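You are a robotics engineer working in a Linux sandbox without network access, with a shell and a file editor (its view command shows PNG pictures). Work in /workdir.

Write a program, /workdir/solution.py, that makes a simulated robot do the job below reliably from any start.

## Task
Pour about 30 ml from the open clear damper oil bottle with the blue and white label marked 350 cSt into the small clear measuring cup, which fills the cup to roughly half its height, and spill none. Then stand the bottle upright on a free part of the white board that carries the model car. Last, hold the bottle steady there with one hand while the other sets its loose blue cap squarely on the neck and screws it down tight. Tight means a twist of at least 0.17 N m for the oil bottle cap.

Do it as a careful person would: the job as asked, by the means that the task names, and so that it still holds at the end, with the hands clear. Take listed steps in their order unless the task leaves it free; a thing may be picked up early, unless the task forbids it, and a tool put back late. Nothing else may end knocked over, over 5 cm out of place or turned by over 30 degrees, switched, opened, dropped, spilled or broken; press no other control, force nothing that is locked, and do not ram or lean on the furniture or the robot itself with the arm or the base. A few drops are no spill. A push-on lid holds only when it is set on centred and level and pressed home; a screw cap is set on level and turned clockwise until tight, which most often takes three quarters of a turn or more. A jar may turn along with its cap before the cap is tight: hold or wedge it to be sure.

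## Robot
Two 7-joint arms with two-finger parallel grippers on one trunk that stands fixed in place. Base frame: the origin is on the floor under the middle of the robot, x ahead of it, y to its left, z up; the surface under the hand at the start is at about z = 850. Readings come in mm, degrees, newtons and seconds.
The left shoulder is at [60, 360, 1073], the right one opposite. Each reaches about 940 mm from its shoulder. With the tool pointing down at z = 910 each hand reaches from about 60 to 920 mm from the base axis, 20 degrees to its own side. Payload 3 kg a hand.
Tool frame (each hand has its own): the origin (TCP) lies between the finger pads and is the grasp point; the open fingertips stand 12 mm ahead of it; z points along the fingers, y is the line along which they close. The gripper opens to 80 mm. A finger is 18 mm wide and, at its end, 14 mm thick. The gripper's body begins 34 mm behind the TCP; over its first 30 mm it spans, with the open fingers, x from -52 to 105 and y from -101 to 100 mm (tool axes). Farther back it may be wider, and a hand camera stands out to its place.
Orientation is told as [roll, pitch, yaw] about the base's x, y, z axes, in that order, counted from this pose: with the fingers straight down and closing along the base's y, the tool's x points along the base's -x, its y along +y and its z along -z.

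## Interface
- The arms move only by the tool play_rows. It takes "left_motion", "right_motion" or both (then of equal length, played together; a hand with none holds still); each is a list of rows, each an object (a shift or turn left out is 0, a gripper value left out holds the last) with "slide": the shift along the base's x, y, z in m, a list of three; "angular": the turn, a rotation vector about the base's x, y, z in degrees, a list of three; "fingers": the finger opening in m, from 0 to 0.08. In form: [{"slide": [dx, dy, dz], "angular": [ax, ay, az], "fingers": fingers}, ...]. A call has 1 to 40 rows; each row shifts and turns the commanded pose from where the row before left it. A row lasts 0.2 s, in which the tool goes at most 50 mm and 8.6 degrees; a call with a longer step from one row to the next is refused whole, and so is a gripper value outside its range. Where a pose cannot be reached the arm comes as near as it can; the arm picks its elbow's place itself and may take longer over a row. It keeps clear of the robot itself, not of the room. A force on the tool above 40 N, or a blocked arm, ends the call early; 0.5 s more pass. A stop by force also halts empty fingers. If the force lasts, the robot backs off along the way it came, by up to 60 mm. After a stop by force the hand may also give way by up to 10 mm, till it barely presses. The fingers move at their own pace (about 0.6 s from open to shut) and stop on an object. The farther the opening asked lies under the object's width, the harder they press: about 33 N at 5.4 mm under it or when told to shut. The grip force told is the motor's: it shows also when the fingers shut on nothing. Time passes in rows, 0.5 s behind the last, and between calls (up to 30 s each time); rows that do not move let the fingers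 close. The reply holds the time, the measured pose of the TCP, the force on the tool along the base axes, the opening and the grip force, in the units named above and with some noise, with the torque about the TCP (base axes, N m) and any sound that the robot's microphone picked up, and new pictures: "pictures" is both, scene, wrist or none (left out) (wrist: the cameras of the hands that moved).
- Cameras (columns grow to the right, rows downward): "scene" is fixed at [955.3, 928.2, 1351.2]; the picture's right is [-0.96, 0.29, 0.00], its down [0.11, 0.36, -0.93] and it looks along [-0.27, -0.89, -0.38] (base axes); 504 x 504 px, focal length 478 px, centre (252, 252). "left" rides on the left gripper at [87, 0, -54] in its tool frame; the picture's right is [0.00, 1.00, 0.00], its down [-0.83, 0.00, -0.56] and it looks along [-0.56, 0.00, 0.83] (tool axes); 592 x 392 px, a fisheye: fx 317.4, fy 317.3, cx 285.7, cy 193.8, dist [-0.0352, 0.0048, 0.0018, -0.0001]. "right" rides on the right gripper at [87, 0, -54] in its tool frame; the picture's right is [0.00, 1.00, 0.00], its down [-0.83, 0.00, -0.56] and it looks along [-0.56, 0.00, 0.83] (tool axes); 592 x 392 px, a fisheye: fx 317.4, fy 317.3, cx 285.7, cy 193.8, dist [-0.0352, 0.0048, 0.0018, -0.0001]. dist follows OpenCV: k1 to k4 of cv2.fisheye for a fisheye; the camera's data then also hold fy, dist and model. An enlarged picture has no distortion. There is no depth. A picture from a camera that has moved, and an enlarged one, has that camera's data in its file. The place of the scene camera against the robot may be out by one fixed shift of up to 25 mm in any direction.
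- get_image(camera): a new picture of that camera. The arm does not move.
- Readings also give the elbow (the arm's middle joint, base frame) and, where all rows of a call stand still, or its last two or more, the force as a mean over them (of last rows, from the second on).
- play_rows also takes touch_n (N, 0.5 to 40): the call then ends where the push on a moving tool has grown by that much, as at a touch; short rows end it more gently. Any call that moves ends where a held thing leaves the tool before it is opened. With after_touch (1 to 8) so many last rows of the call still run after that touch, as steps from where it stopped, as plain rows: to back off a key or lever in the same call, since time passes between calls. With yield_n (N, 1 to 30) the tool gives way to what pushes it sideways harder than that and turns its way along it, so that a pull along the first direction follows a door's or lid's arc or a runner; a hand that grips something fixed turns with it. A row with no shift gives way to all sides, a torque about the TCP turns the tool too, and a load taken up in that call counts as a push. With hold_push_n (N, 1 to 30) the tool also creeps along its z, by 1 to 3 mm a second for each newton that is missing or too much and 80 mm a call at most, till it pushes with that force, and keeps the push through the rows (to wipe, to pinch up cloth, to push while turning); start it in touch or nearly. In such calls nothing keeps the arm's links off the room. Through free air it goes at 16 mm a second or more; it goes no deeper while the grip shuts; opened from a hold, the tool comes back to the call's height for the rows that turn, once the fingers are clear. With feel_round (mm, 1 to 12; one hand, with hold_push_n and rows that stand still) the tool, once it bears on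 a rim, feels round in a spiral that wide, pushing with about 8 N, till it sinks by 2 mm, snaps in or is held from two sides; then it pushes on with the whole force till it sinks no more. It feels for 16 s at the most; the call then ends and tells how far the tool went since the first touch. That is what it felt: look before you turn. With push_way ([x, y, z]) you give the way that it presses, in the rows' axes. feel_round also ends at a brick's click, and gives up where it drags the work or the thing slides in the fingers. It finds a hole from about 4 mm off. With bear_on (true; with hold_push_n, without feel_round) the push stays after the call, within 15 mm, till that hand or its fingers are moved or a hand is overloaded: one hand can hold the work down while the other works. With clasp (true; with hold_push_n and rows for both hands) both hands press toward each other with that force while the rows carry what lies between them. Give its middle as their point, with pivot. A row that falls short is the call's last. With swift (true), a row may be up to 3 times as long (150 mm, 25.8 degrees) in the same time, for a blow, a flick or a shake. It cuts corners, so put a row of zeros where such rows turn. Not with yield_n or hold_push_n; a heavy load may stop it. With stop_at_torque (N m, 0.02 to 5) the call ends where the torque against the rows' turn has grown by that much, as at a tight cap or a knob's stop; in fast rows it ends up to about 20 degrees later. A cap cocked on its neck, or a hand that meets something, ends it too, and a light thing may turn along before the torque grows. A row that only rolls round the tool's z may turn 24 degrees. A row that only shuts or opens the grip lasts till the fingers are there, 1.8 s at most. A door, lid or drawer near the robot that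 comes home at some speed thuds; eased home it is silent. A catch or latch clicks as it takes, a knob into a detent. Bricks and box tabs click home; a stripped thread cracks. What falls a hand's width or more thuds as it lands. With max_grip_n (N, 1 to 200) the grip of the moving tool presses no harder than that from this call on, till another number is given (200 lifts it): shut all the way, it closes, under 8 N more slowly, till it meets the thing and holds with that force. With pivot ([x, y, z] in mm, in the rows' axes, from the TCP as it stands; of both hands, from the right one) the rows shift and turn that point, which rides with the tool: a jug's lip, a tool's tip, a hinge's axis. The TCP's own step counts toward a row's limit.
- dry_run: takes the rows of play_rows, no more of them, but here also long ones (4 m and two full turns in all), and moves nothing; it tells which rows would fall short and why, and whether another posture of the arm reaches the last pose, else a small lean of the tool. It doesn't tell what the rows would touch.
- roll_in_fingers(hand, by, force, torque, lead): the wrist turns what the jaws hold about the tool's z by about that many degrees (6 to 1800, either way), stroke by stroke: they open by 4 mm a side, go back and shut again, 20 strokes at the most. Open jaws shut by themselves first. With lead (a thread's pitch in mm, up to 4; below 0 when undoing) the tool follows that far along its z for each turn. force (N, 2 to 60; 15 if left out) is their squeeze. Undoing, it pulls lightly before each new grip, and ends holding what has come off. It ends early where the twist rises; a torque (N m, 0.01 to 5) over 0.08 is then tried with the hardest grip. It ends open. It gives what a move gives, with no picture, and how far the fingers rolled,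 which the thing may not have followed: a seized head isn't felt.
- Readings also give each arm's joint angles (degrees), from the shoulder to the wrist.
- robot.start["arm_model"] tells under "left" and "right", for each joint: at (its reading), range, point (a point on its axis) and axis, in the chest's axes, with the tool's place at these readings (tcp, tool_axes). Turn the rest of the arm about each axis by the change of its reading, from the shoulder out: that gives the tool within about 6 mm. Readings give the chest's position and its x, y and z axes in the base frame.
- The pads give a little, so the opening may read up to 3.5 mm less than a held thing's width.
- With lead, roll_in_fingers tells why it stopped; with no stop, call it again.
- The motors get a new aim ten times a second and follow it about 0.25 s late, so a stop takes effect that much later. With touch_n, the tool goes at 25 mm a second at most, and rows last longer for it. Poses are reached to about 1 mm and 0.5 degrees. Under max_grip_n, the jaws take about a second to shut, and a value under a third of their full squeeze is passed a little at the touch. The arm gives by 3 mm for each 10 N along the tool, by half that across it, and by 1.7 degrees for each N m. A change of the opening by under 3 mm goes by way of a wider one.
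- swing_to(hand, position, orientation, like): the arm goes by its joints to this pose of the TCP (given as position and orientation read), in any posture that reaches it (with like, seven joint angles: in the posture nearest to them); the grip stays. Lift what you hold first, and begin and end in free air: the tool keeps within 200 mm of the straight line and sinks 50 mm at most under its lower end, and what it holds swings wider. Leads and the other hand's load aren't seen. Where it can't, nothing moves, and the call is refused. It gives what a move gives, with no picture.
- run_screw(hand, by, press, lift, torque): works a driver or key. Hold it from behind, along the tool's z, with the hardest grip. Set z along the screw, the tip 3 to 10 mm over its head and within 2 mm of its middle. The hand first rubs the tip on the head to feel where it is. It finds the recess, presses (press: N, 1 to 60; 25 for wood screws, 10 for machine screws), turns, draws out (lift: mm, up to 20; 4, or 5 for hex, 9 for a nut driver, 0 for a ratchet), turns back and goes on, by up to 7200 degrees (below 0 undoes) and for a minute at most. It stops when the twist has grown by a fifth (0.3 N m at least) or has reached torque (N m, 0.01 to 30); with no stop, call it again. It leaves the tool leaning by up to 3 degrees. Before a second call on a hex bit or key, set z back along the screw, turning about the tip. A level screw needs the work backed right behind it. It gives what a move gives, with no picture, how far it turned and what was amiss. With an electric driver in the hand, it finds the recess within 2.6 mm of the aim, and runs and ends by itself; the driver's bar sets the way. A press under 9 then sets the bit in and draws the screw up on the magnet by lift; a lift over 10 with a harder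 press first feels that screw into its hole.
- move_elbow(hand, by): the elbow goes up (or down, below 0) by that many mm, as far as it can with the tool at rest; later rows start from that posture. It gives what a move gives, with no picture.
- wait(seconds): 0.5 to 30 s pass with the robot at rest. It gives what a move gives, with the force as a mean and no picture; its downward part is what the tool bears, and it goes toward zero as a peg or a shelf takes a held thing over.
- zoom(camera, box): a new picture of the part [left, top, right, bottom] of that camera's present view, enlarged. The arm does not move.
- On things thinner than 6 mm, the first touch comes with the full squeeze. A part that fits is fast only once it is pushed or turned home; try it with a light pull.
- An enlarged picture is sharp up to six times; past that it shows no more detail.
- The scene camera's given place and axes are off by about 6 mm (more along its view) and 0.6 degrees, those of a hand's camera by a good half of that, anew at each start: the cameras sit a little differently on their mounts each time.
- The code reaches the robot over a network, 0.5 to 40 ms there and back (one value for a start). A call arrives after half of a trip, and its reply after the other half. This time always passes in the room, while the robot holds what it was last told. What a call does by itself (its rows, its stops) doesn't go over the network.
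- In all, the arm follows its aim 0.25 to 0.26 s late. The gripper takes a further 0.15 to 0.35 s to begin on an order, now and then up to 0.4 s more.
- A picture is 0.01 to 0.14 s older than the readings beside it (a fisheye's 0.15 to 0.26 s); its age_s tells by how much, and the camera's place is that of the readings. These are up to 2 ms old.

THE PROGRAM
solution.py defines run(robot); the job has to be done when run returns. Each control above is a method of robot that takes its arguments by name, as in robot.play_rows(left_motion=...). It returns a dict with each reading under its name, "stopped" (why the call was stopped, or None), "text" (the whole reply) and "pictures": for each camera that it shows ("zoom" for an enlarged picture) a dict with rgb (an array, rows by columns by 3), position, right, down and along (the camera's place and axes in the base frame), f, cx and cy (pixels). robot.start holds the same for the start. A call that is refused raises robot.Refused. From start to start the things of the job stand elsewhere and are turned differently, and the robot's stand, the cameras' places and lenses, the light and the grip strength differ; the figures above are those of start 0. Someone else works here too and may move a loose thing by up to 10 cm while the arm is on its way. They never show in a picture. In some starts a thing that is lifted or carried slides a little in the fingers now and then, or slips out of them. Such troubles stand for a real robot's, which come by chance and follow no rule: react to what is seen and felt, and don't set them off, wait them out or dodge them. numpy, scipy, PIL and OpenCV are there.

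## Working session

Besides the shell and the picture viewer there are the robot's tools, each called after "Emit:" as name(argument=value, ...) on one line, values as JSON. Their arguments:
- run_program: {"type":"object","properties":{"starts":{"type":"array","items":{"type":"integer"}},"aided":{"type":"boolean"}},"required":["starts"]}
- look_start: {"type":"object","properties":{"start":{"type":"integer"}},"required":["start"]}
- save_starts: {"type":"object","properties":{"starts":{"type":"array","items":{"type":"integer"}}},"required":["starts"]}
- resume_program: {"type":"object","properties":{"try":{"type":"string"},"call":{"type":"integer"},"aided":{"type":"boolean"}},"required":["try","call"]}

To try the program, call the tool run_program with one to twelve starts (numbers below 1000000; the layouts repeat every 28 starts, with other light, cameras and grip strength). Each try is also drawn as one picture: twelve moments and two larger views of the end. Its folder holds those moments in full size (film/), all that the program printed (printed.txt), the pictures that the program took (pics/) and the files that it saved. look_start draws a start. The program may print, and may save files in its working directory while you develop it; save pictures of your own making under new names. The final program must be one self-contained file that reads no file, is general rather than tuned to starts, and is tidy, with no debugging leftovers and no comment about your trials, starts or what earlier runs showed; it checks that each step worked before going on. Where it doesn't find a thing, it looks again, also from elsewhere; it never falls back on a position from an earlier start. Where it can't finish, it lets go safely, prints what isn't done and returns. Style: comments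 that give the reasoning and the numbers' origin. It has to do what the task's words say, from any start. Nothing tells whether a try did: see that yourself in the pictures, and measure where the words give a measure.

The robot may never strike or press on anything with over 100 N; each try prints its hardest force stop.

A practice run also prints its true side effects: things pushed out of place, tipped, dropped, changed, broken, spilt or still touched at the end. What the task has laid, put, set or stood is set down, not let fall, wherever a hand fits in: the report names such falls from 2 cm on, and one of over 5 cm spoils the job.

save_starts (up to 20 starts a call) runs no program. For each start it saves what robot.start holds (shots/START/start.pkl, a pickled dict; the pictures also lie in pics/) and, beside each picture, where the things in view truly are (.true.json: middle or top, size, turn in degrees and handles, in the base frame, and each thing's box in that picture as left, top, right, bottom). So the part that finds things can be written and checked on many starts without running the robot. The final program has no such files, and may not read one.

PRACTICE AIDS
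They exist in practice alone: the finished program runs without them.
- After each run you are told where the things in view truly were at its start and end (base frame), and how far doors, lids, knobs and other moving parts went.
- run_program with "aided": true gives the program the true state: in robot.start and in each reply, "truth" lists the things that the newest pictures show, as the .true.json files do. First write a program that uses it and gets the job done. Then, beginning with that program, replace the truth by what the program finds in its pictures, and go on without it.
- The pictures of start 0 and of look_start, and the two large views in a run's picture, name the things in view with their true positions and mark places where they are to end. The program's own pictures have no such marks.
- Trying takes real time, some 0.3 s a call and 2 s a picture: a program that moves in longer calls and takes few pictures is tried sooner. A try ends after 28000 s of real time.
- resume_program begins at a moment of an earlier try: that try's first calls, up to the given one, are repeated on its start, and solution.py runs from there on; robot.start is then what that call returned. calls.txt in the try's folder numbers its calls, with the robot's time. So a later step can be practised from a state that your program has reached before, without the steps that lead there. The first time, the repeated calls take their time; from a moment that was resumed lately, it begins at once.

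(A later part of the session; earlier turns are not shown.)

View /workdir/view/a.png

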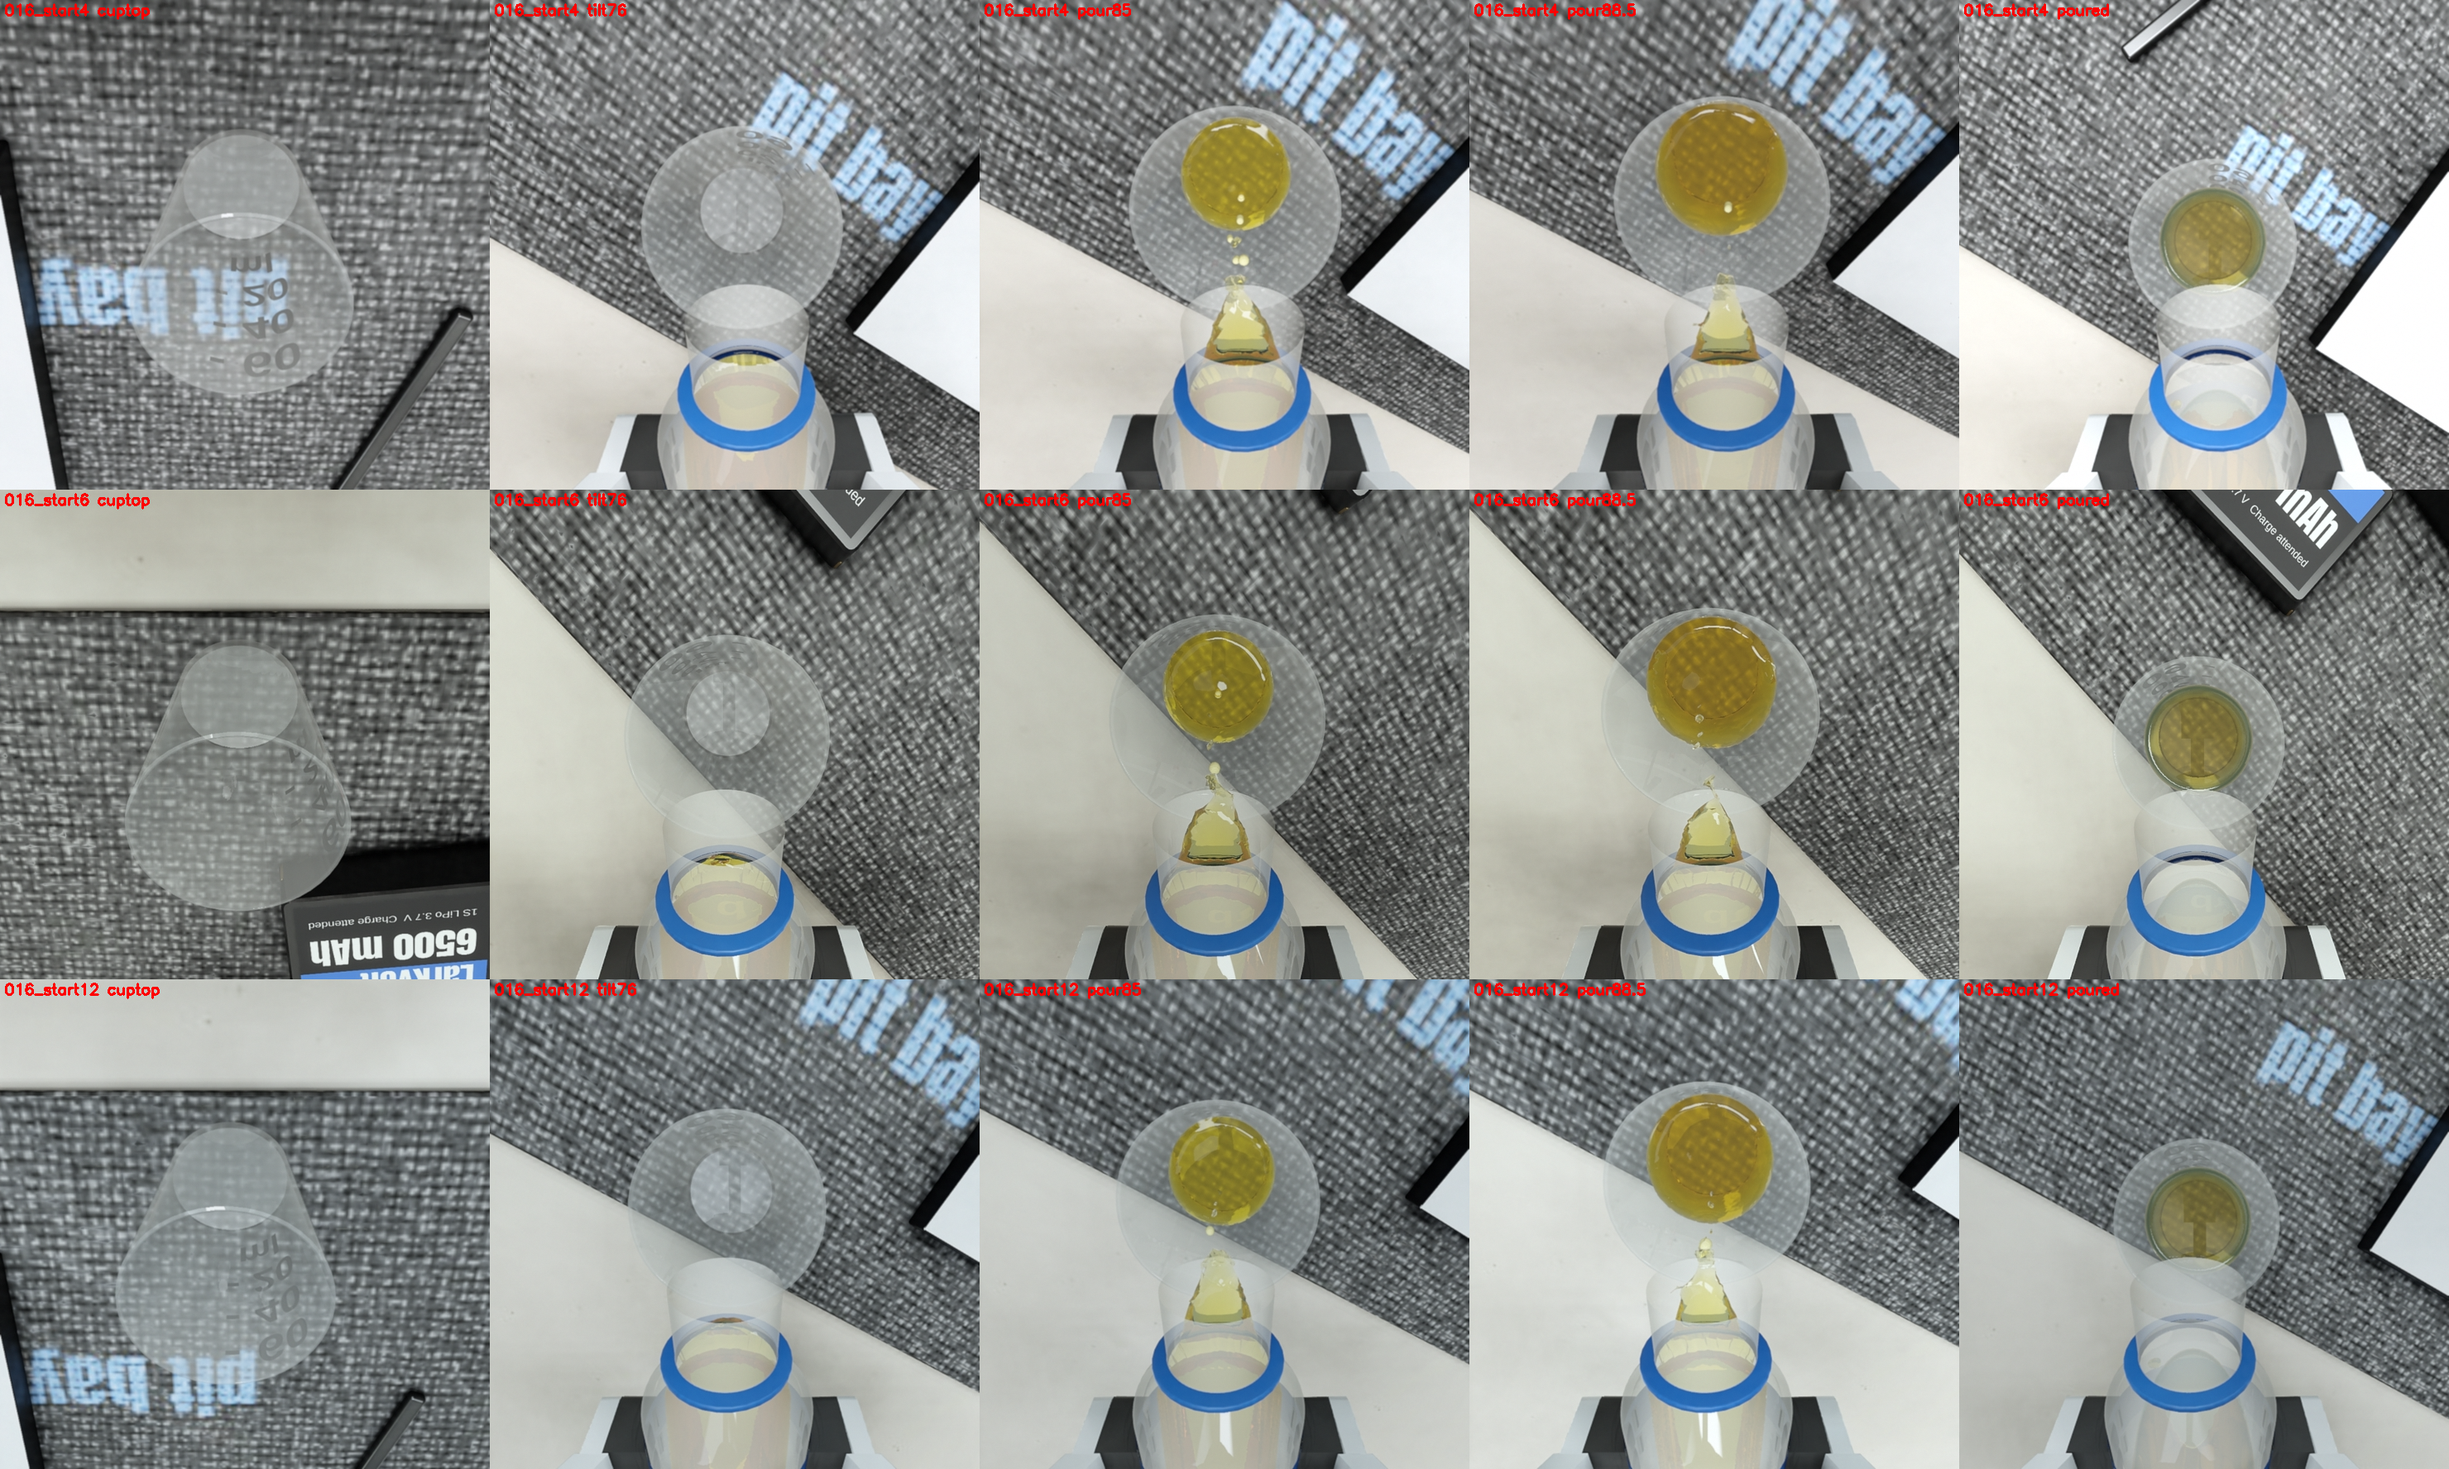

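```bash
cd /workdir; ls; ls dev src runs; cat dev/base.py
```

```text
dev
mk.sh
pics
pr.sh
runs
shots
solution.py
src
start0
view
dev:
base.py
cal.py
cal2.py
e1.py
e10.py
e2.py
e3.py
e4.py
e5.py
e6.py
e7.py
e8.py
e9.py
kin.py
lk.py
lsp.py
m.py
mont.py
reach.py
s1.py
slips.py
tab.py
v2.py
vis.py

runs:
003_start0
004_start0
005_start0
006_start0
007_start0
008_start0
009_start0
010_start0
011_start0
012_start0
013_start1
013_start18
013_start2
013_start7
014_start7
015_start7
016_start10
016_start11
016_start12
016_start13
016_start14
016_start15
016_start3
016_start4
016_start5
016_start6
016_start8
016_start9

src:
import numpy as np, cv2, pickle, time, warnings
warnings.simplefilter('ignore')
from scipy.spatial.transform import Rotation as Rot
np.set_printoptions(precision=1,suppress=True,linewidth=200)
R0=np.diag([-1.,1,-1])
def rv(v): return Rot.from_rotvec(np.radians(v)).as_matrix()
def rpy2R(o): return Rot.from_euler('xyz',o,degrees=True).as_matrix()@R0
def R2rpy(R): return Rot.from_matrix(R@R0).as_euler('xyz',degrees=True)
def side(yaw,tilt=0):
    y,t=np.radians([yaw,tilt])
    z=np.array([np.cos(y)*np.cos(t),np.sin(y)*np.cos(t),-np.sin(t)])
    x=np.array([np.cos(y)*np.sin(t),np.sin(y)*np.sin(t),np.cos(t)])
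    return np.c_[x,np.cross(z,x),z]
def top(yaw): return rv([0,0,yaw])@R0
def rod(a,t):
    K=np.array([[0,-a[2],a[1]],[a[2],0,-a[0]],[-a[1],a[0],0]])
    return np.eye(3)+np.sin(t)*K+(1-np.cos(t))*K@K
class Arm:
    def __init__(s,start,hand):
        m=start['arm_model'][hand]; c=np.array(start['chest position'])
        s.q0=np.array(m['at']); s.rng=np.array(m['range'])
        s.P=np.array(m['point'])+c; s.A=np.array(m['axis']); s.A/=np.linalg.norm(s.A,axis=1)[:,None]
        s.tcp=np.array(m['tcp'])+c; s.R=np.array(m['tool_axes']).T
    def fk(s,q):
        R=np.eye(3); t=np.zeros(3); P=[];A=[]
        for i in range(7):
            P.append(R@s.P[i]+t); A.append(R@s.A[i])
            r=rod(s.A[i],np.radians(q[i]-s.q0[i]))
            t=t+R@(s.P[i]-r@s.P[i]); R=R@r
        return R@s.tcp+t,R@s.R,np.array(P),np.array(A)
    def ik(s,p,R,q,it=100,margin=3):
        q=np.array(q,float)
        for k in range(it):
            pp,RR,P,A=s.fk(q)
            e=np.r_[(p-pp)/300,Rot.from_matrix(R@RR.T).as_rotvec()]
            if np.linalg.norm(e)<1e-3: return q,True
            J=np.r_[np.cross(A,pp-P).T/300,A.T]
            dq=J.T@np.linalg.solve(J@J.T+1e-3*np.eye(6),e)
            dq*=min(1,0.3/np.abs(dq).max())
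            q=np.clip(q+np.degrees(dq),s.rng[:,0]+margin,s.rng[:,1]-margin)
        return q,False
class Bot:
    def __init__(s,robot):
        s.r=robot; s.last=dict(robot.start); s.n=0; s.cmd={h:s.pose(h) for h in ('left','right')}
    def call(s,name,show=True,**k):
        try: r=getattr(s.r,name)(**k)
        except s.r.Refused as e:
            print('REFUSED',name,e); return None
        s.n+=1
        if 'left_position' in r: s.last=r
        if name=='play_rows':
            for h in ('left','right'):
                if h+'_motion' in k:
                    p,R=s.cmd[h]
                    for row in k[h+'_motion']:
                        p=p+1000*np.array(row.get('slide',[0,0,0])); R=rv(row.get('angular',[0,0,0]))@R
                    s.cmd[h]=s.pose(h) if (r['stopped'] or 'out of reach' in r['text'] or 'hold_push_n' in k or 'pivot' in k) else (p,R)
        elif name=='swing_to': s.cmd[k['hand']]=(np.array(k['position'],float),rpy2R(k['orientation']))
        elif name=='roll_in_fingers': s.cmd[k['hand']]=s.pose(k['hand'])
        if show:
            h=k.get('hand') or ('left' if 'left_motion' in k else 'right')
            if 'left_position' in r:
                print(s.n,name,h,'t',r['time_s'],r[h+'_position'],r[h+'_orientation'],'q',r[h+'_joint angles'],'F',r[h+'_ft_force'],'T',r[h+'_torque'],'o',r[h+'_opening'],r[h+'_gripper_force'],'STOP',r.get('stopped'))
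                extra=[l for l in r['text'].split('\n') if not l.startswith(('time_s','left_','right_','chest','left joints','right joints'))]
                if extra: print('    ',extra)
            else: print(s.n,name,r.get('text'))
        return r
    def pose(s,h): return np.array(s.last[h+'_position']),rpy2R(s.last[h+'_orientation'])
    def q(s,h): return np.array(s.last[h+'_joint angles'])
    def rows(s,h,p=None,R=None,v=40,w=7,fingers=None):
        p0,Ra=s.cmd[h]
        d=np.zeros(3) if p is None else np.array(p)-p0
        a=np.zeros(3) if R is None else Rot.from_matrix(R@Ra.T).as_rotvec(degrees=True)
        n=int(max(1,np.ceil(np.linalg.norm(d)/v),np.ceil(np.linalg.norm(a)/w)))
        row={'slide':(d/n/1000).tolist(),'angular':(a/n).tolist()}
        if fingers is not None: row['fingers']=fingers/1000
        return [dict(row) for _ in range(n)]
    def move(s,h,p=None,R=None,v=40,w=7,fingers=None,**k):
        rows=s.rows(h,p,R,v,w,fingers)
        for i in range(0,len(rows),40):
            r=s.call('play_rows',**{h+'_motion':rows[i:i+40]},**k)
            if r is None or r['stopped']: break
        return r
    def dry(s,h,p=None,R=None,**k):
        return s.call('dry_run',**{h+'_motion':s.rows(h,p,R,**k)})
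    def grip(s,h,mm,**k):
        return s.call('play_rows',**{h+'_motion':[{'fingers':mm/1000}]},**k)
    def img(s,c): return s.call('get_image',show=False,camera=c)['pictures'][c]
    def zoom(s,c,box): return s.call('zoom',show=False,camera=c,box=[int(round(b)) for b in box])['pictures']['zoom']
    def zoom_at(s,c,pic,P,half):
        u,v=project(pic,P); H,W=pic['rgb'].shape[:2]
        u=np.clip(u,half,W-half); v=np.clip(v,half,H-half)
        return s.zoom(c,[u-half,v-half,u+half,v+half])
def project(c,P):
    d=np.asarray(P,float)-np.array(c['position'])
    x,y,z=d@np.array(c['right']),d@np.array(c['down']),d@np.array(c['along'])
    if c.get('model')=='fisheye':
        r=np.hypot(x,y)+1e-9; t=np.arctan2(r,z); k=c['dist']
        td=t*(1+k[0]*t**2+k[1]*t**4+k[2]*t**6+k[3]*t**8)
        return np.stack([c['cx']+c['f']*td*x/r,c['cy']+c['fy']*td*y/r],-1)
    return np.stack([c['cx']+c['f']*x/z,c['cy']+c.get('fy',c['f'])*y/z],-1)
def truth(r,name):
    t=r.get('truth') or []
    if isinstance(t,dict): t=t.get('things',t)
    for x in t:
        if x['name']==name: return x
def settle(b,h,p=None,R=None,tol=0.5,n=4):
    if p is None: p=b.cmd[h][0].copy()
    if R is None: R=b.cmd[h][1].copy()
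    for i in range(n):
        pm,Rm=b.pose(h); e=p-pm; a=Rot.from_matrix(R@Rm.T).as_rotvec(degrees=True)
        print('   settle',e,a)
        if np.linalg.norm(e)<tol and np.linalg.norm(a)<.3: break
        b.call('play_rows',show=False,**{h+'_motion':[{'slide':(e/2000).tolist(),'angular':(a/2).tolist()}]*2+[{}]})
def lookat(pos,target,up=(0,0,1)):
    """tool pose whose camera is at pos and looks at target, picture upright"""
    al=np.array(target,float)-pos; al/=np.linalg.norm(al)
    ri=np.cross(al,up); ri/=np.linalg.norm(ri); dn=np.cross(al,ri)
    C=np.c_[[0,1,0],[-.8275,0,-.5615],[-.5615,0,.8275]]
    R=np.c_[ri,dn,al]@C.T
    R=Rot.from_matrix(R).as_matrix()
    return np.array(pos)-R@np.array([87,0,-54]),R
def still(b,h,n=2,show=True):
    r=b.call('play_rows',show=False,**{h+'_motion':[{}]*n})
    pm,Rm=b.pose(h); p,R=b.cmd[h]
    if show: print('   still',n,h,p-pm,Rot.from_matrix(R@Rm.T).as_rotvec(degrees=True),r[h+'_ft_force'],r[h+'_torque'])
def err(b,h,tag=''):
    pm,Rm=b.pose(h); p,R=b.cmd[h]
    print('   err',tag,h,np.round(p-pm,2),Rot.from_matrix(R@Rm.T).as_rotvec(degrees=True))
def wig(b,h,e=0.1,n=1):
    b.call('play_rows',show=False,**{h+'_motion':[{'slide':[0,0,e/1000]},{'slide':[0,0,-e/1000]}]*n}); err(b,h,f'wig{e}x{n}')
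```

```bash
cd /workdir; cat dev/s1.py; cat dev/v2.py; cat dev/cal2.py; cat dev/lk.py; cat dev/m.py; cat mk.sh pr.sh
```

```text
UP=np.array([0,0,1.])
def ease(b,h,p=None,R=None,v=200,w=40,fingers=None):
    p0,Ra=b.cmd[h]
    d=np.zeros(3) if p is None else np.array(p)-p0
    a=np.zeros(3) if R is None else Rot.from_matrix(R@Ra.T).as_rotvec(degrees=True)
    n=int(max(2,np.ceil(7.5*max(np.linalg.norm(d)/v,np.linalg.norm(a)/w))))
    t=np.linspace(0,1,n+1); s=np.diff(t*t*(3-2*t))
    return [dict(slide=(d*k/1000).tolist(),angular=(a*k).tolist(),**({} if fingers is None else {'fingers':fingers/1000})) for k in s]
def go(b,h,p=None,R=None,v=200,w=40,fingers=None,**k):
    rows=ease(b,h,p,R,v,w,fingers)
    for i in range(0,len(rows),40):
        r=b.call('play_rows',**{h+'_motion':rows[i:i+40]},**k)
        if r is None or r['stopped']: break
    return r
def plane(p): return np.degrees(np.arctan2(p[1]-360,p[0]-60))
def lyaw(p): return plane(p)+np.interp(np.hypot(p[0]-60,p[1]-360),[300,500,700,850],[95,70,52,38])
import sys
def run(robot):
    sys.stdout=open('log.txt','w',buffering=1)
    b=Bot(robot); L=Arm(robot.start,'left'); T={}; S=[]
    N={'bottle':'damper oil bottle','cup':'measuring cup','cap':'oil bottle cap','board':'set-up board'}
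    def upd(r,tag):
        s=''
        for k,n in N.items():
            t=truth(r,n)
            if t:
                if k not in T or np.abs(np.array(t['centre'])-T[k]['centre']).max()>1.5 or abs(t.get('tilt',0)-T[k].get('tilt',0))>1: s+=f" {k} {t['centre']} tilt {t.get('tilt')}"
                T[k]=t
        print('  @',tag,s)
    def C(k): return np.array(T[k]['centre'])
    def look(h,tag,P=None,half=0):
        r=b.call('get_image',camera=h,show=False); upd(r,tag); p=r['pictures'][h]
        z=b.zoom_at(h,p,P() if callable(P) else P,half) if half else None
        if h!='scene':
            ex=lambda c: c and {**c,'rgb':cv2.imencode('.png',c['rgb'])[1]}
            S.append(dict(tag=tag,h=h,pic=ex(p),zoom=ex(z),pose=b.pose(h),truth=dict(T)))
        return r
    def inhand(h,k):
        p,R=b.pose(h); print('     inhand',k,R.T@(C(k)-p),'tilt',T[k].get('tilt'),'open',b.last[h+'_opening'])
    upd(robot.start,'start')
    try:
        A=ease(b,'left',[420,130,1200],top(0)); B=ease(b,'right',[450,-430,1180],top(0)); n=max(len(A),len(B))
        b.call('play_rows',left_motion=A+[{}]*(n-len(A)),right_motion=B+[{}]*(n-len(B)))
        look('left','survey1')
        go(b,'left',[540,330,1130]); look('left','survey2',lambda:C('cup'),60)
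        go(b,'left',C('cup')*[1,1,0]+[-20,0,1000]); look('left','cuptop',lambda:C('cup'),90)
        go(b,'left',b.cmd['left'][0]+[0,0,40])
        go(b,'left',C('bottle')*[1,1,0]+[0,0,1030]); look('left','bottletop0',lambda:C('bottle')+[0,0,20],80)
        go(b,'left',C('bottle')*[1,1,0]+[0,0,1030],top(-90)); look('left','bottletop90',lambda:C('bottle')+[0,0,20],80)
        go(b,'left',C('bottle')*[1,1,0]+[0,0,1100])
        psi=lyaw(C('bottle')); R=side(psi); d=R[:,2]; h=62
        G=lambda: C('bottle')*[1,1,0]+[0,0,850+h]
        P=G()-100*d+[0,0,160]
        q,ok=L.ik(P,R,[plane(P)+50,20,0,130,-110,70,-30]); print(psi,q,ok)
        b.call('swing_to',hand='left',position=P.tolist(),orientation=R2rpy(R).tolist(),like=q.tolist())
        look('left','swung')
        go(b,'left',G()-100*d+[0,0,30],touch_n=None) if False else go(b,'left',G()-100*d+[0,0,30])
        for k in range(3):
            g=G(); look('left','pre100',lambda:C('bottle')+[0,0,20],100)
            if np.abs(g-G()).max()<5: break
            go(b,'left',G()-100*d+[0,0,30])
        go(b,'left',G()-45*d,v=100); look('left','pre45',lambda:C('bottle')+[0,0,30],100)
        go(b,'left',G(),v=50); look('left','pre0',lambda:C('bottle')+[0,0,37],100)
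        b.grip('left',0); look('left','gripped',lambda:C('bottle')+[0,0,37],100); inhand('left','bottle')
        go(b,'left',b.cmd['left'][0]+[0,0,25],v=50); look('left','lift25'); inhand('left','bottle')
        go(b,'left',b.cmd['left'][0]*[1,1,0]+[0,0,1040],v=120); look('left','lifted'); inhand('left','bottle')
        if C('bottle')[2]<990: print('LOST'); look('scene','lost'); return
        psi=plane(C('cup'))+38; d=side(psi)[:,2]
        def pose(t,dz,back):
            p,R=b.pose('left'); c=R.T@(C('bottle')-p); Rt=side(psi,t)
            return C('cup')*[1,1,0]+[0,0,911+dz]-back*d-Rt@(c+[55,0,10]),Rt
        P,_=pose(0,180,110)
        go(b,'left',P,side(lyaw(P)),v=150,w=30); look('left','carried'); inhand('left','bottle')
        go(b,'left',*pose(50,100,70),v=100,w=25); look('left','tilt50',lambda:C('cup'),90); inhand('left','bottle')
        go(b,'left',*pose(70,35,4),v=60,w=15); look('left','tilt70',lambda:C('cup')+[0,0,40],160); inhand('left','bottle')
        go(b,'left',*pose(76,20,4),v=30,w=8); look('left','tilt76',lambda:C('cup')+[0,0,40],160); inhand('left','bottle')
        t=76
        for goal in (81,85,87,88.5):
            t+=goal-T['bottle']['tilt']
            go(b,'left',*pose(t,18,4),v=30,w=4); b.call('wait',seconds=4,show=False)
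            look('left',f'pour{goal}',lambda:C('cup')+[0,0,40],160); inhand('left','bottle')
        go(b,'left',*pose(68,35,4),v=60,w=20); b.call('wait',seconds=2,show=False)
        look('left','poured',lambda:C('cup')+[0,0,40],160)
        P,_=pose(0,180,110)
        go(b,'left',*pose(40,100,20),v=100,w=25)
        go(b,'left',P,side(lyaw(P)),v=100,w=25); look('left','upright'); inhand('left','bottle')
        go(b,'right',[560,-150,1130],top(0)); look('right','survey3')
        for k in range(3):
            c=C('cap'); go(b,'right',c*[1,1,0]+[0,0,960],top(90)); look('right','cap90',lambda:C('cap'),60)
            go(b,'right',C('cap')*[1,1,0]+[0,0,960],top(0)); look('right','cap0',lambda:C('cap'),60)
            if np.abs(c-C('cap')).max()<3: break
        go(b,'right',C('cap')+[0,0,35],v=100,fingers=45); look('right','cap35',lambda:C('cap'),80)
        go(b,'right',C('cap')+[0,0,6.5],v=25,touch_n=5)
        b.grip('right',0); look('right','capgripped',lambda:C('cap'),90); inhand('right','cap')
        go(b,'right',b.cmd['right'][0]+[0,0,25],v=50); look('right','caplift25'); inhand('right','cap')
        go(b,'right',b.cmd['right'][0]+[0,0,130],v=120); look('right','caplifted'); inhand('right','cap')
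        if C('cap')[2]<900: print('LOST'); look('scene','lost'); return
        Sp=C('board')*[1,1,0]+[-210+32,-147+32,867]
        go(b,'right',Sp+[-10,-230,210],top(15)); look('right','capparked'); inhand('right','cap')
        psi=max(15,plane(Sp)+35); R=side(psi); d=R[:,2]
        go(b,'left',Sp+[0,0,175]-30*d,R,v=150,w=30); look('left','overboard'); inhand('left','bottle')
        p,Rm=b.pose('left'); c=C('bottle')-p
        go(b,'left',Sp+[0,0,55+20]-c,v=80); look('left','near'); inhand('left','bottle')
        b.move('left',b.cmd['left'][0]-[0,0,30],v=3,touch_n=3); look('left','down'); inhand('left','bottle')
        b.grip('left',55); look('left','released')
        go(b,'left',C('bottle')*[1,1,0]+[0,0,867+54],v=30); b.grip('left',0); look('left','regrip',lambda:C('bottle')+[0,0,50],150); inhand('left','bottle')
        go(b,'right',C('bottle')+[0,0,130],top(psi),v=150); look('left','hover130')
        p,_=b.pose('right'); c=C('cap')-p
        go(b,'right',C('bottle')+[0,0,55+8+10]-c,v=60); b.call('wait',seconds=.5,show=False); look('left','hover',lambda:C('bottle')+[0,0,55],150); inhand('right','cap')
        dd=(C('bottle')-C('cap'))*[1,1,0]
        go(b,'right',b.cmd['right'][0]+dd-[0,0,6],top(psi+40),v=20); look('left','hover40',lambda:C('bottle')+[0,0,55],150)
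        b.move('right',b.cmd['right'][0]-[0,0,20],v=1.5,touch_n=4); look('left','seated',lambda:C('bottle')+[0,0,55],150)
        for k in range(7):
            r=b.call('play_rows',right_motion=[{'angular':[0,0,-5]}]*16,hold_push_n=4,stop_at_torque=0.25)
            if r['stopped']: break
            z=b.pose('right')[0][2]; b.grip('right',36)
            b.move('right',b.cmd['right'][0]*[1,1,0]+[0,0,z],top(psi+40),w=20); b.grip('right',0)
        b.grip('right',50); go(b,'right',b.cmd['right'][0]+[0,0,100],v=100); look('left','capped',lambda:C('bottle')+[0,0,55],150)
        b.grip('left',60); go(b,'left',b.cmd['left'][0]-80*d+[0,0,30],v=80); look('left','end')
    finally:
        pickle.dump(S,open('looks.pkl','wb'))
import sys,glob,pickle; sys.path.insert(0,'dev')
import numpy as np, cv2
from functools import cached_property
from scipy.ndimage import gaussian_filter1d, map_coordinates
from scipy.spatial.transform import Rotation
from scipy.optimize import least_squares
from lk import looks
from mont import mont
UP=np.array([0,0,1.])
def unit(v): return v/np.linalg.norm(v)
class Picture:
    def __init__(self, data, shift=0.0):
        self.data=data; self.rgb=data['rgb'].astype(np.float32)
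        self.eye=np.array(data['position'])+shift
        self.axes=np.array([data['right'],data['down'],data['along']])
    def project(self, points):
        x,y,z=np.moveaxis((points-self.eye)@self.axes.T,-1,0); d=self.data
        if d.get('model')=='fisheye':
            r=np.hypot(x,y)+1e-9; t=np.arctan2(r,z)
            scale=t*np.polyval([*d['dist'][::-1],1],t*t)/r
        else: scale=1/np.maximum(z,1e-3)
        return np.stack([d['cx']+d['f']*x*scale,d['cy']+d.get('fy',d['f'])*y*scale],-1)
    def scale(self,p): return self.data['f']/np.linalg.norm(p-self.eye)
    @cached_property
    def grey(self): return self.rgb.mean(2)/np.percentile(self.rgb.mean(2),97)
    @cached_property
    def blue(self): return (self.rgb[...,2]-self.rgb[...,0])/255
def sample(layer,px):
    return map_coordinates(layer,[px[...,1],px[...,0]],order=1,cval=np.nan)
def outline(pic,shape,foot,axis,n):
    a=unit(np.cross(axis,foot-pic.eye+1e-3)); b=np.cross(axis,a)
    t=np.linspace(0,2*np.pi,180,endpoint=False)[:,None]
    pts=np.concatenate([z*axis+r*(np.cos(t)*a+np.sin(t)*b) for z,r in shape])
    px=pic.project(foot+pts)
    k=cv2.convexHull(px.astype(np.float32),returnPoints=False)[:,0]; k=np.r_[k,k[0]]
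    seg=np.diff(px[k],axis=0); L=np.linalg.norm(seg,axis=1); s=np.r_[0,np.cumsum(L)]
    u=(np.arange(n)+.5)*s[-1]/n; i=np.searchsorted(s,u)-1; w=((u-s[i])/L[i])[:,None]
    return pts[k[i]]*(1-w)+pts[k[i+1]]*w, np.c_[seg[i,1],-seg[i,0]]/L[i,None]
def edges(layer,px,normals,reach,along,sign=1):
    o=np.arange(-reach-4,reach+4.01,.5); tg=np.c_[-normals[:,1],normals[:,0]]
    q=px[:,None,None]+normals[:,None,None]*o[:,None,None]+tg[:,None,None]*np.linspace(-along,along,9)[:,None]
    g=-gaussian_filter1d(sample(layer,q).mean(2),2.5,axis=1,order=1)*6.3
    g=np.nan_to_num(g*sign)
    k=(g*np.exp(-.5*(o/reach)**2)*(np.abs(o)<=reach)).argmax(1).clip(1,len(o)-2); i=np.arange(len(px))
    a,b,c=g[i,k-1],g[i,k],g[i,k+1]
    return o[k]+np.clip(.25*(a-c)/np.minimum(a-2*b+c,-1e-9),-.5,.5),b
def rv(v): return Rotation.from_rotvec(np.radians(v)).as_matrix()
def runs(): return sorted(glob.glob('runs/013_*')+glob.glob('runs/016_*'),key=lambda s:int(s.split('start')[1]))
def foot(s,k):
    t=s['truth'][k]; return np.array([*t['centre'][:2],t['foot_top_z'][0]])
def draw(pic,shape,f,axis=UP,im=None,col=(0,0,255),n=60):
    if im is None: im=pic.data['rgb'][:,:,::-1].copy()
    for u in pic.project(f+outline(pic,shape,f,axis,n)[0]): cv2.circle(im,(int(round(u[0])),int(round(u[1]))),1,col,-1)
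    return im
from v2 import *
np.set_printoptions(precision=2,suppress=True,linewidth=200)
def local(pic,layer,shape,f,span=9):
    g=np.arange(-span,span+.1,.7); sh=np.stack(np.meshgrid(g,g,[0]),-1).reshape(-1,3)
    P,N=outline(pic,shape,f,UP,40); gp=1.1*pic.scale(f+shape[0][0]*UP); B=cv2.GaussianBlur(layer,(0,0),gp/2)
    px=pic.project(f+sh[:,None]+P); sc=np.nan_to_num(np.clip((sample(B,px-gp*N)-sample(B,px+gp*N))/.15,-1,1)).mean(1)
    return f+sh[sc.argmax()]
def obs(pic,layer,shape,f,cup=False):
    f=local(pic,layer,shape,f); sc=pic.scale(f+shape[0][0]*UP)
    for W in (1.5,1,.6,.4,.4):
        P,N=outline(pic,shape,f,UP,80); px=pic.project(f+P); e,st=edges(layer,px,N,max(W*sc,2.5),sc*(2 if cup else .5)); E=px+e[:,None]*N; ok=st>.02
        r=least_squares(lambda x:np.sum((pic.project(x+P)-E)*N,1)[ok],f,loss='cauchy',f_scale=W*sc/4); f=r.x
    return f,E[ok],N[ok],np.median(np.abs(r.fun))
def support(pic,shape,f,N):
    t=np.linspace(0,2*np.pi,240,endpoint=False)
    px=pic.project(f+np.concatenate([np.c_[r*np.cos(t),r*np.sin(t),z+0*t] for z,r in shape]))
    return (px@N.T).max(0)
RING=lambda s:[(s[0],s[1]),(s[0]+s[2],s[1])]; CUP=lambda s:[(0,s[3]),(s[5],s[4])]
s0=np.array([92,12.8,1.2,16.5,24,58]); out=[]
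for d in runs():
    V=[]
    for s in looks(d):
        if s['tag'] in('bottletop0','bottletop90','pre100','pre45','pre0'): k='bottle'
        elif s['tag'] in('survey2','cuptop','tilt50'): k='cup'
        else: continue
        pic=Picture(s['zoom']); f,E,N,m=obs(pic,pic.blue if k=='bottle' else pic.grey,(RING if k=='bottle' else CUP)(s0),foot(s,k),k=='cup')
        V.append((s,k,E,N,pic)); 
        if d==runs()[3]: print(s['tag'],s['pose'][1].T@(f-foot(s,k)),m,len(E))
    def res(x):
        o=[x[:3]/4*3,x[3:6]/.4*3,x[6:10]/.3*3]
        for s,k,E,N,pic in V:
            R=s['pose'][1]; pic.eye=np.array(pic.data['position'])+R@x[:3]; pic.axes=np.array([pic.data[a] for a in('right','down','along')])@rv(R@x[3:6]).T
            f=foot(s,k)+np.r_[x[6:8] if k=='bottle' else x[8:10],0]
            r=support(pic,(RING if k=='bottle' else CUP)(x[10:]),f,N)-np.sum(E*N,1); o.append(np.sign(r)*np.sqrt(np.log1p(r*r)))
        return np.concatenate(o)
    x=np.r_[np.zeros(10),s0]
    x=least_squares(lambda x:(lambda r:np.r_[r[:10],np.sign(r[10:])*np.sqrt(np.expm1(r[10:]**2))])(res(x)),x,loss='soft_l1').x
    r=least_squares(res,x); x=r.x; out.append(x); print(d[-7:],x[:6],x[10:],np.median(np.abs(r.fun)).round(2))
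print(np.median(out,0)); print(np.std(out,0))
import sys,pickle,cv2,numpy as np
sys.path.insert(0,'dev')
from mont import mont
def looks(d):
    S=pickle.load(open(f'{d}/looks.pkl','rb'))
    for s in S:
        for k in ('pic','zoom'):
            if s.get(k): s[k]['rgb']=cv2.imdecode(s[k]['rgb'],1)
    return S
if __name__=='__main__':
    out,cols,kind,tags=sys.argv[1],int(sys.argv[2]),sys.argv[3],sys.argv[4].split(',')
    ims=[]
    for d in sys.argv[5:]:
        for s in looks(d):
            if s['tag'] in tags and s.get(kind):
                im=s[kind]['rgb'][:,:,::-1].copy(); cv2.putText(im,d.split('/')[-1]+' '+s['tag'],(5,18),0,.6,(0,0,255),2); ims.append(im)
    cv2.imwrite(f'view/{out}.png',mont(ims,cols))
import sys,cv2,glob
sys.path.insert(0,'dev')
from mont import mont
# usage: m.py out cols rundir ids...
out,cols,d=sys.argv[1],int(sys.argv[2]),sys.argv[3]
ims=[]
for k in sys.argv[4:]:
    fs=sorted(glob.glob(f'{d}/pics/{int(k):03d}_*.png')) if k.isdigit() else sorted(glob.glob(f'{d}/{k}'))
    for f in fs:
        im=cv2.imread(f); cv2.putText(im,f.split('/')[-1][:-4],(5,18),0,.6,(0,0,255),2); ims.append(im)
cv2.imwrite(f'view/{out}.png',mont(ims,cols))
#!/bin/bash
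cd /workdir; cat dev/base.py dev/$1.py > solution.py
#!/bin/bash
grep -v "stops so far\|^     \[\"stopped" $1/printed.txt | sed -e 's/ q \[[^]]*\]//' | cut -c1-${2:-220}
```

```bash
cd /workdir; python dev/lk.py a 3 pic survey1,survey2,survey3 runs/016_start3 runs/016_start4 runs/016_start5; cat shots/3/pics/000_scene.true.json | head -c 3000; ls shots/3 shots/3/pics; cat dev/mont.py
```

```text
{"time_s": 0.0, "things": [{"name": "damper oil bottle", "centre": [542.0, 214.0, 905.0], "size": [37.0, 37.0, 110.0], "yaw": 13.0, "tilt": 0, "foot_top_z": [850.0, 960.0], "box": [319, 291, 339, 346]}, {"name": "measuring cup", "centre": [640.0, 337.0, 882.0], "size": [48.0, 47.0, 58.0], "yaw": 9.0, "tilt": 0, "foot_top_z": [853.0, 911.0], "box": [313, 347, 342, 390]}, {"name": "set-up board", "centre": [858.0, 50.0, 860.0], "size": [295.0, 419.0, 14.0], "yaw": -90.0, "tilt": 0, "foot_top_z": [853.0, 867.0], "box": [41, 296, 279, 403]}, {"name": "wheel hub", "centre": [699.0, 4.0, 904.0], "moves": "turns", "axis": [0.0, -1.0, 0.0], "pivot": [699.0, 6.0, 904.0], "now": 0.0, "shut_open": [0.0, 360.0]}, {"name": "oil bottle cap", "centre": [630.0, -170.0, 861.0], "size": [26.0, 26.0, 16.0], "yaw": -90.0, "tilt": 0, "foot_top_z": [853.0, 869.0], "box": [210, 281, 220, 289]}, {"name": "rear axle", "centre": [699.0, 42.0, 904.0], "moves": "turns", "axis": [0.0, -1.0, 0.0], "pivot": [699.0, 96.0, 904.0], "now": 0.0, "shut_open": [0.0, 360.0], "box": [213, 290, 240, 316]}, {"name": "spur gear", "centre": [710.0, -254.0, 859.0], "size": [34.0, 34.0, 4.0], "yaw": -90.0, "tilt": 0, "foot_top_z": [857.0, 861.0]}, {"name": "parts tray", "centre": [710.0, -280.0, 863.0], "size": [120.0, 85.0, 20.0], "yaw": -90.0, "tilt": 0, "foot_top_z": [853.0, 873.0], "box": [154, 266, 194, 288]}, {"name":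 "plus battery lead", "centre": [803.0, 78.0, 914.0], "corners": [[829.0, 74.0, 907.0], [778.0, 88.0, 915.0], [778.0, 88.0, 915.0], [829.0, 74.0, 907.0]], "top_z": 916.0, "box": [174, 311, 197, 316]}, {"name": "model car chassis", "centre": [823.0, 50.0, 918.0], "size": [138.0, 277.0, 71.0], "yaw": -90.0, "tilt": 0, "foot_top_z": [883.0, 953.0], "box": [97, 276, 239, 348]}, {"name": "battery pack", "centre": [700.0, 470.0, 862.0], "size": [93.0, 47.0, 18.0], "yaw": -83.0, "tilt": 0, "foot_top_z": [853.0, 871.0], "box": [315, 411, 388, 473]}, {"name": "spur gear", "centre": [710.0, -304.0, 859.0], "size": [36.0, 36.0, 4.0], "yaw": -90.0, "tilt": 0, "foot_top_z": [857.0, 861.0], "box": [165, 273, 178, 278]}, {"name": "car stand", "centre": [790.0, 56.0, 877.0], "size": [75.0, 186.0, 20.0], "yaw": -90.0, "tilt": 0, "foot_top_z": [867.0, 887.0], "box": [143, 310, 233, 346]}]}shots/3:
pics
start.pkl

shots/3/pics:
000_left.json
000_left.png
000_left.true.json
000_right.json
000_right.png
000_right.true.json
000_scene.json
000_scene.png
000_scene.true.json
import pickle, numpy as np, cv2, sys
def mont(ims, cols):
    h=max(i.shape[0] for i in ims); w=max(i.shape[1] for i in ims)
    rows=(len(ims)+cols-1)//cols
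    M=np.zeros((rows*h,cols*w,3),np.uint8)
    for k,i in enumerate(ims):
        M[(k//cols)*h:(k//cols)*h+i.shape[0],(k%cols)*w:(k%cols)*w+i.shape[1]]=i
    return M
if __name__=='__main__':
    for cam in ['scene','left','right']:
        for b in range(0,28,12):
            ims=[]
            for i in range(b,min(b+12,28)):
                im=pickle.load(open(f'shots/{i}/start.pkl','rb'))['pictures'][cam]['rgb'][:,:,::-1].copy()
                cv2.putText(im,str(i),(10,30),0,1,(0,0,255),2); ims.append(im)
            cv2.imwrite(f'view/m_{cam}_{b}.png',mont(ims,4 if cam=='scene' else 3))
```

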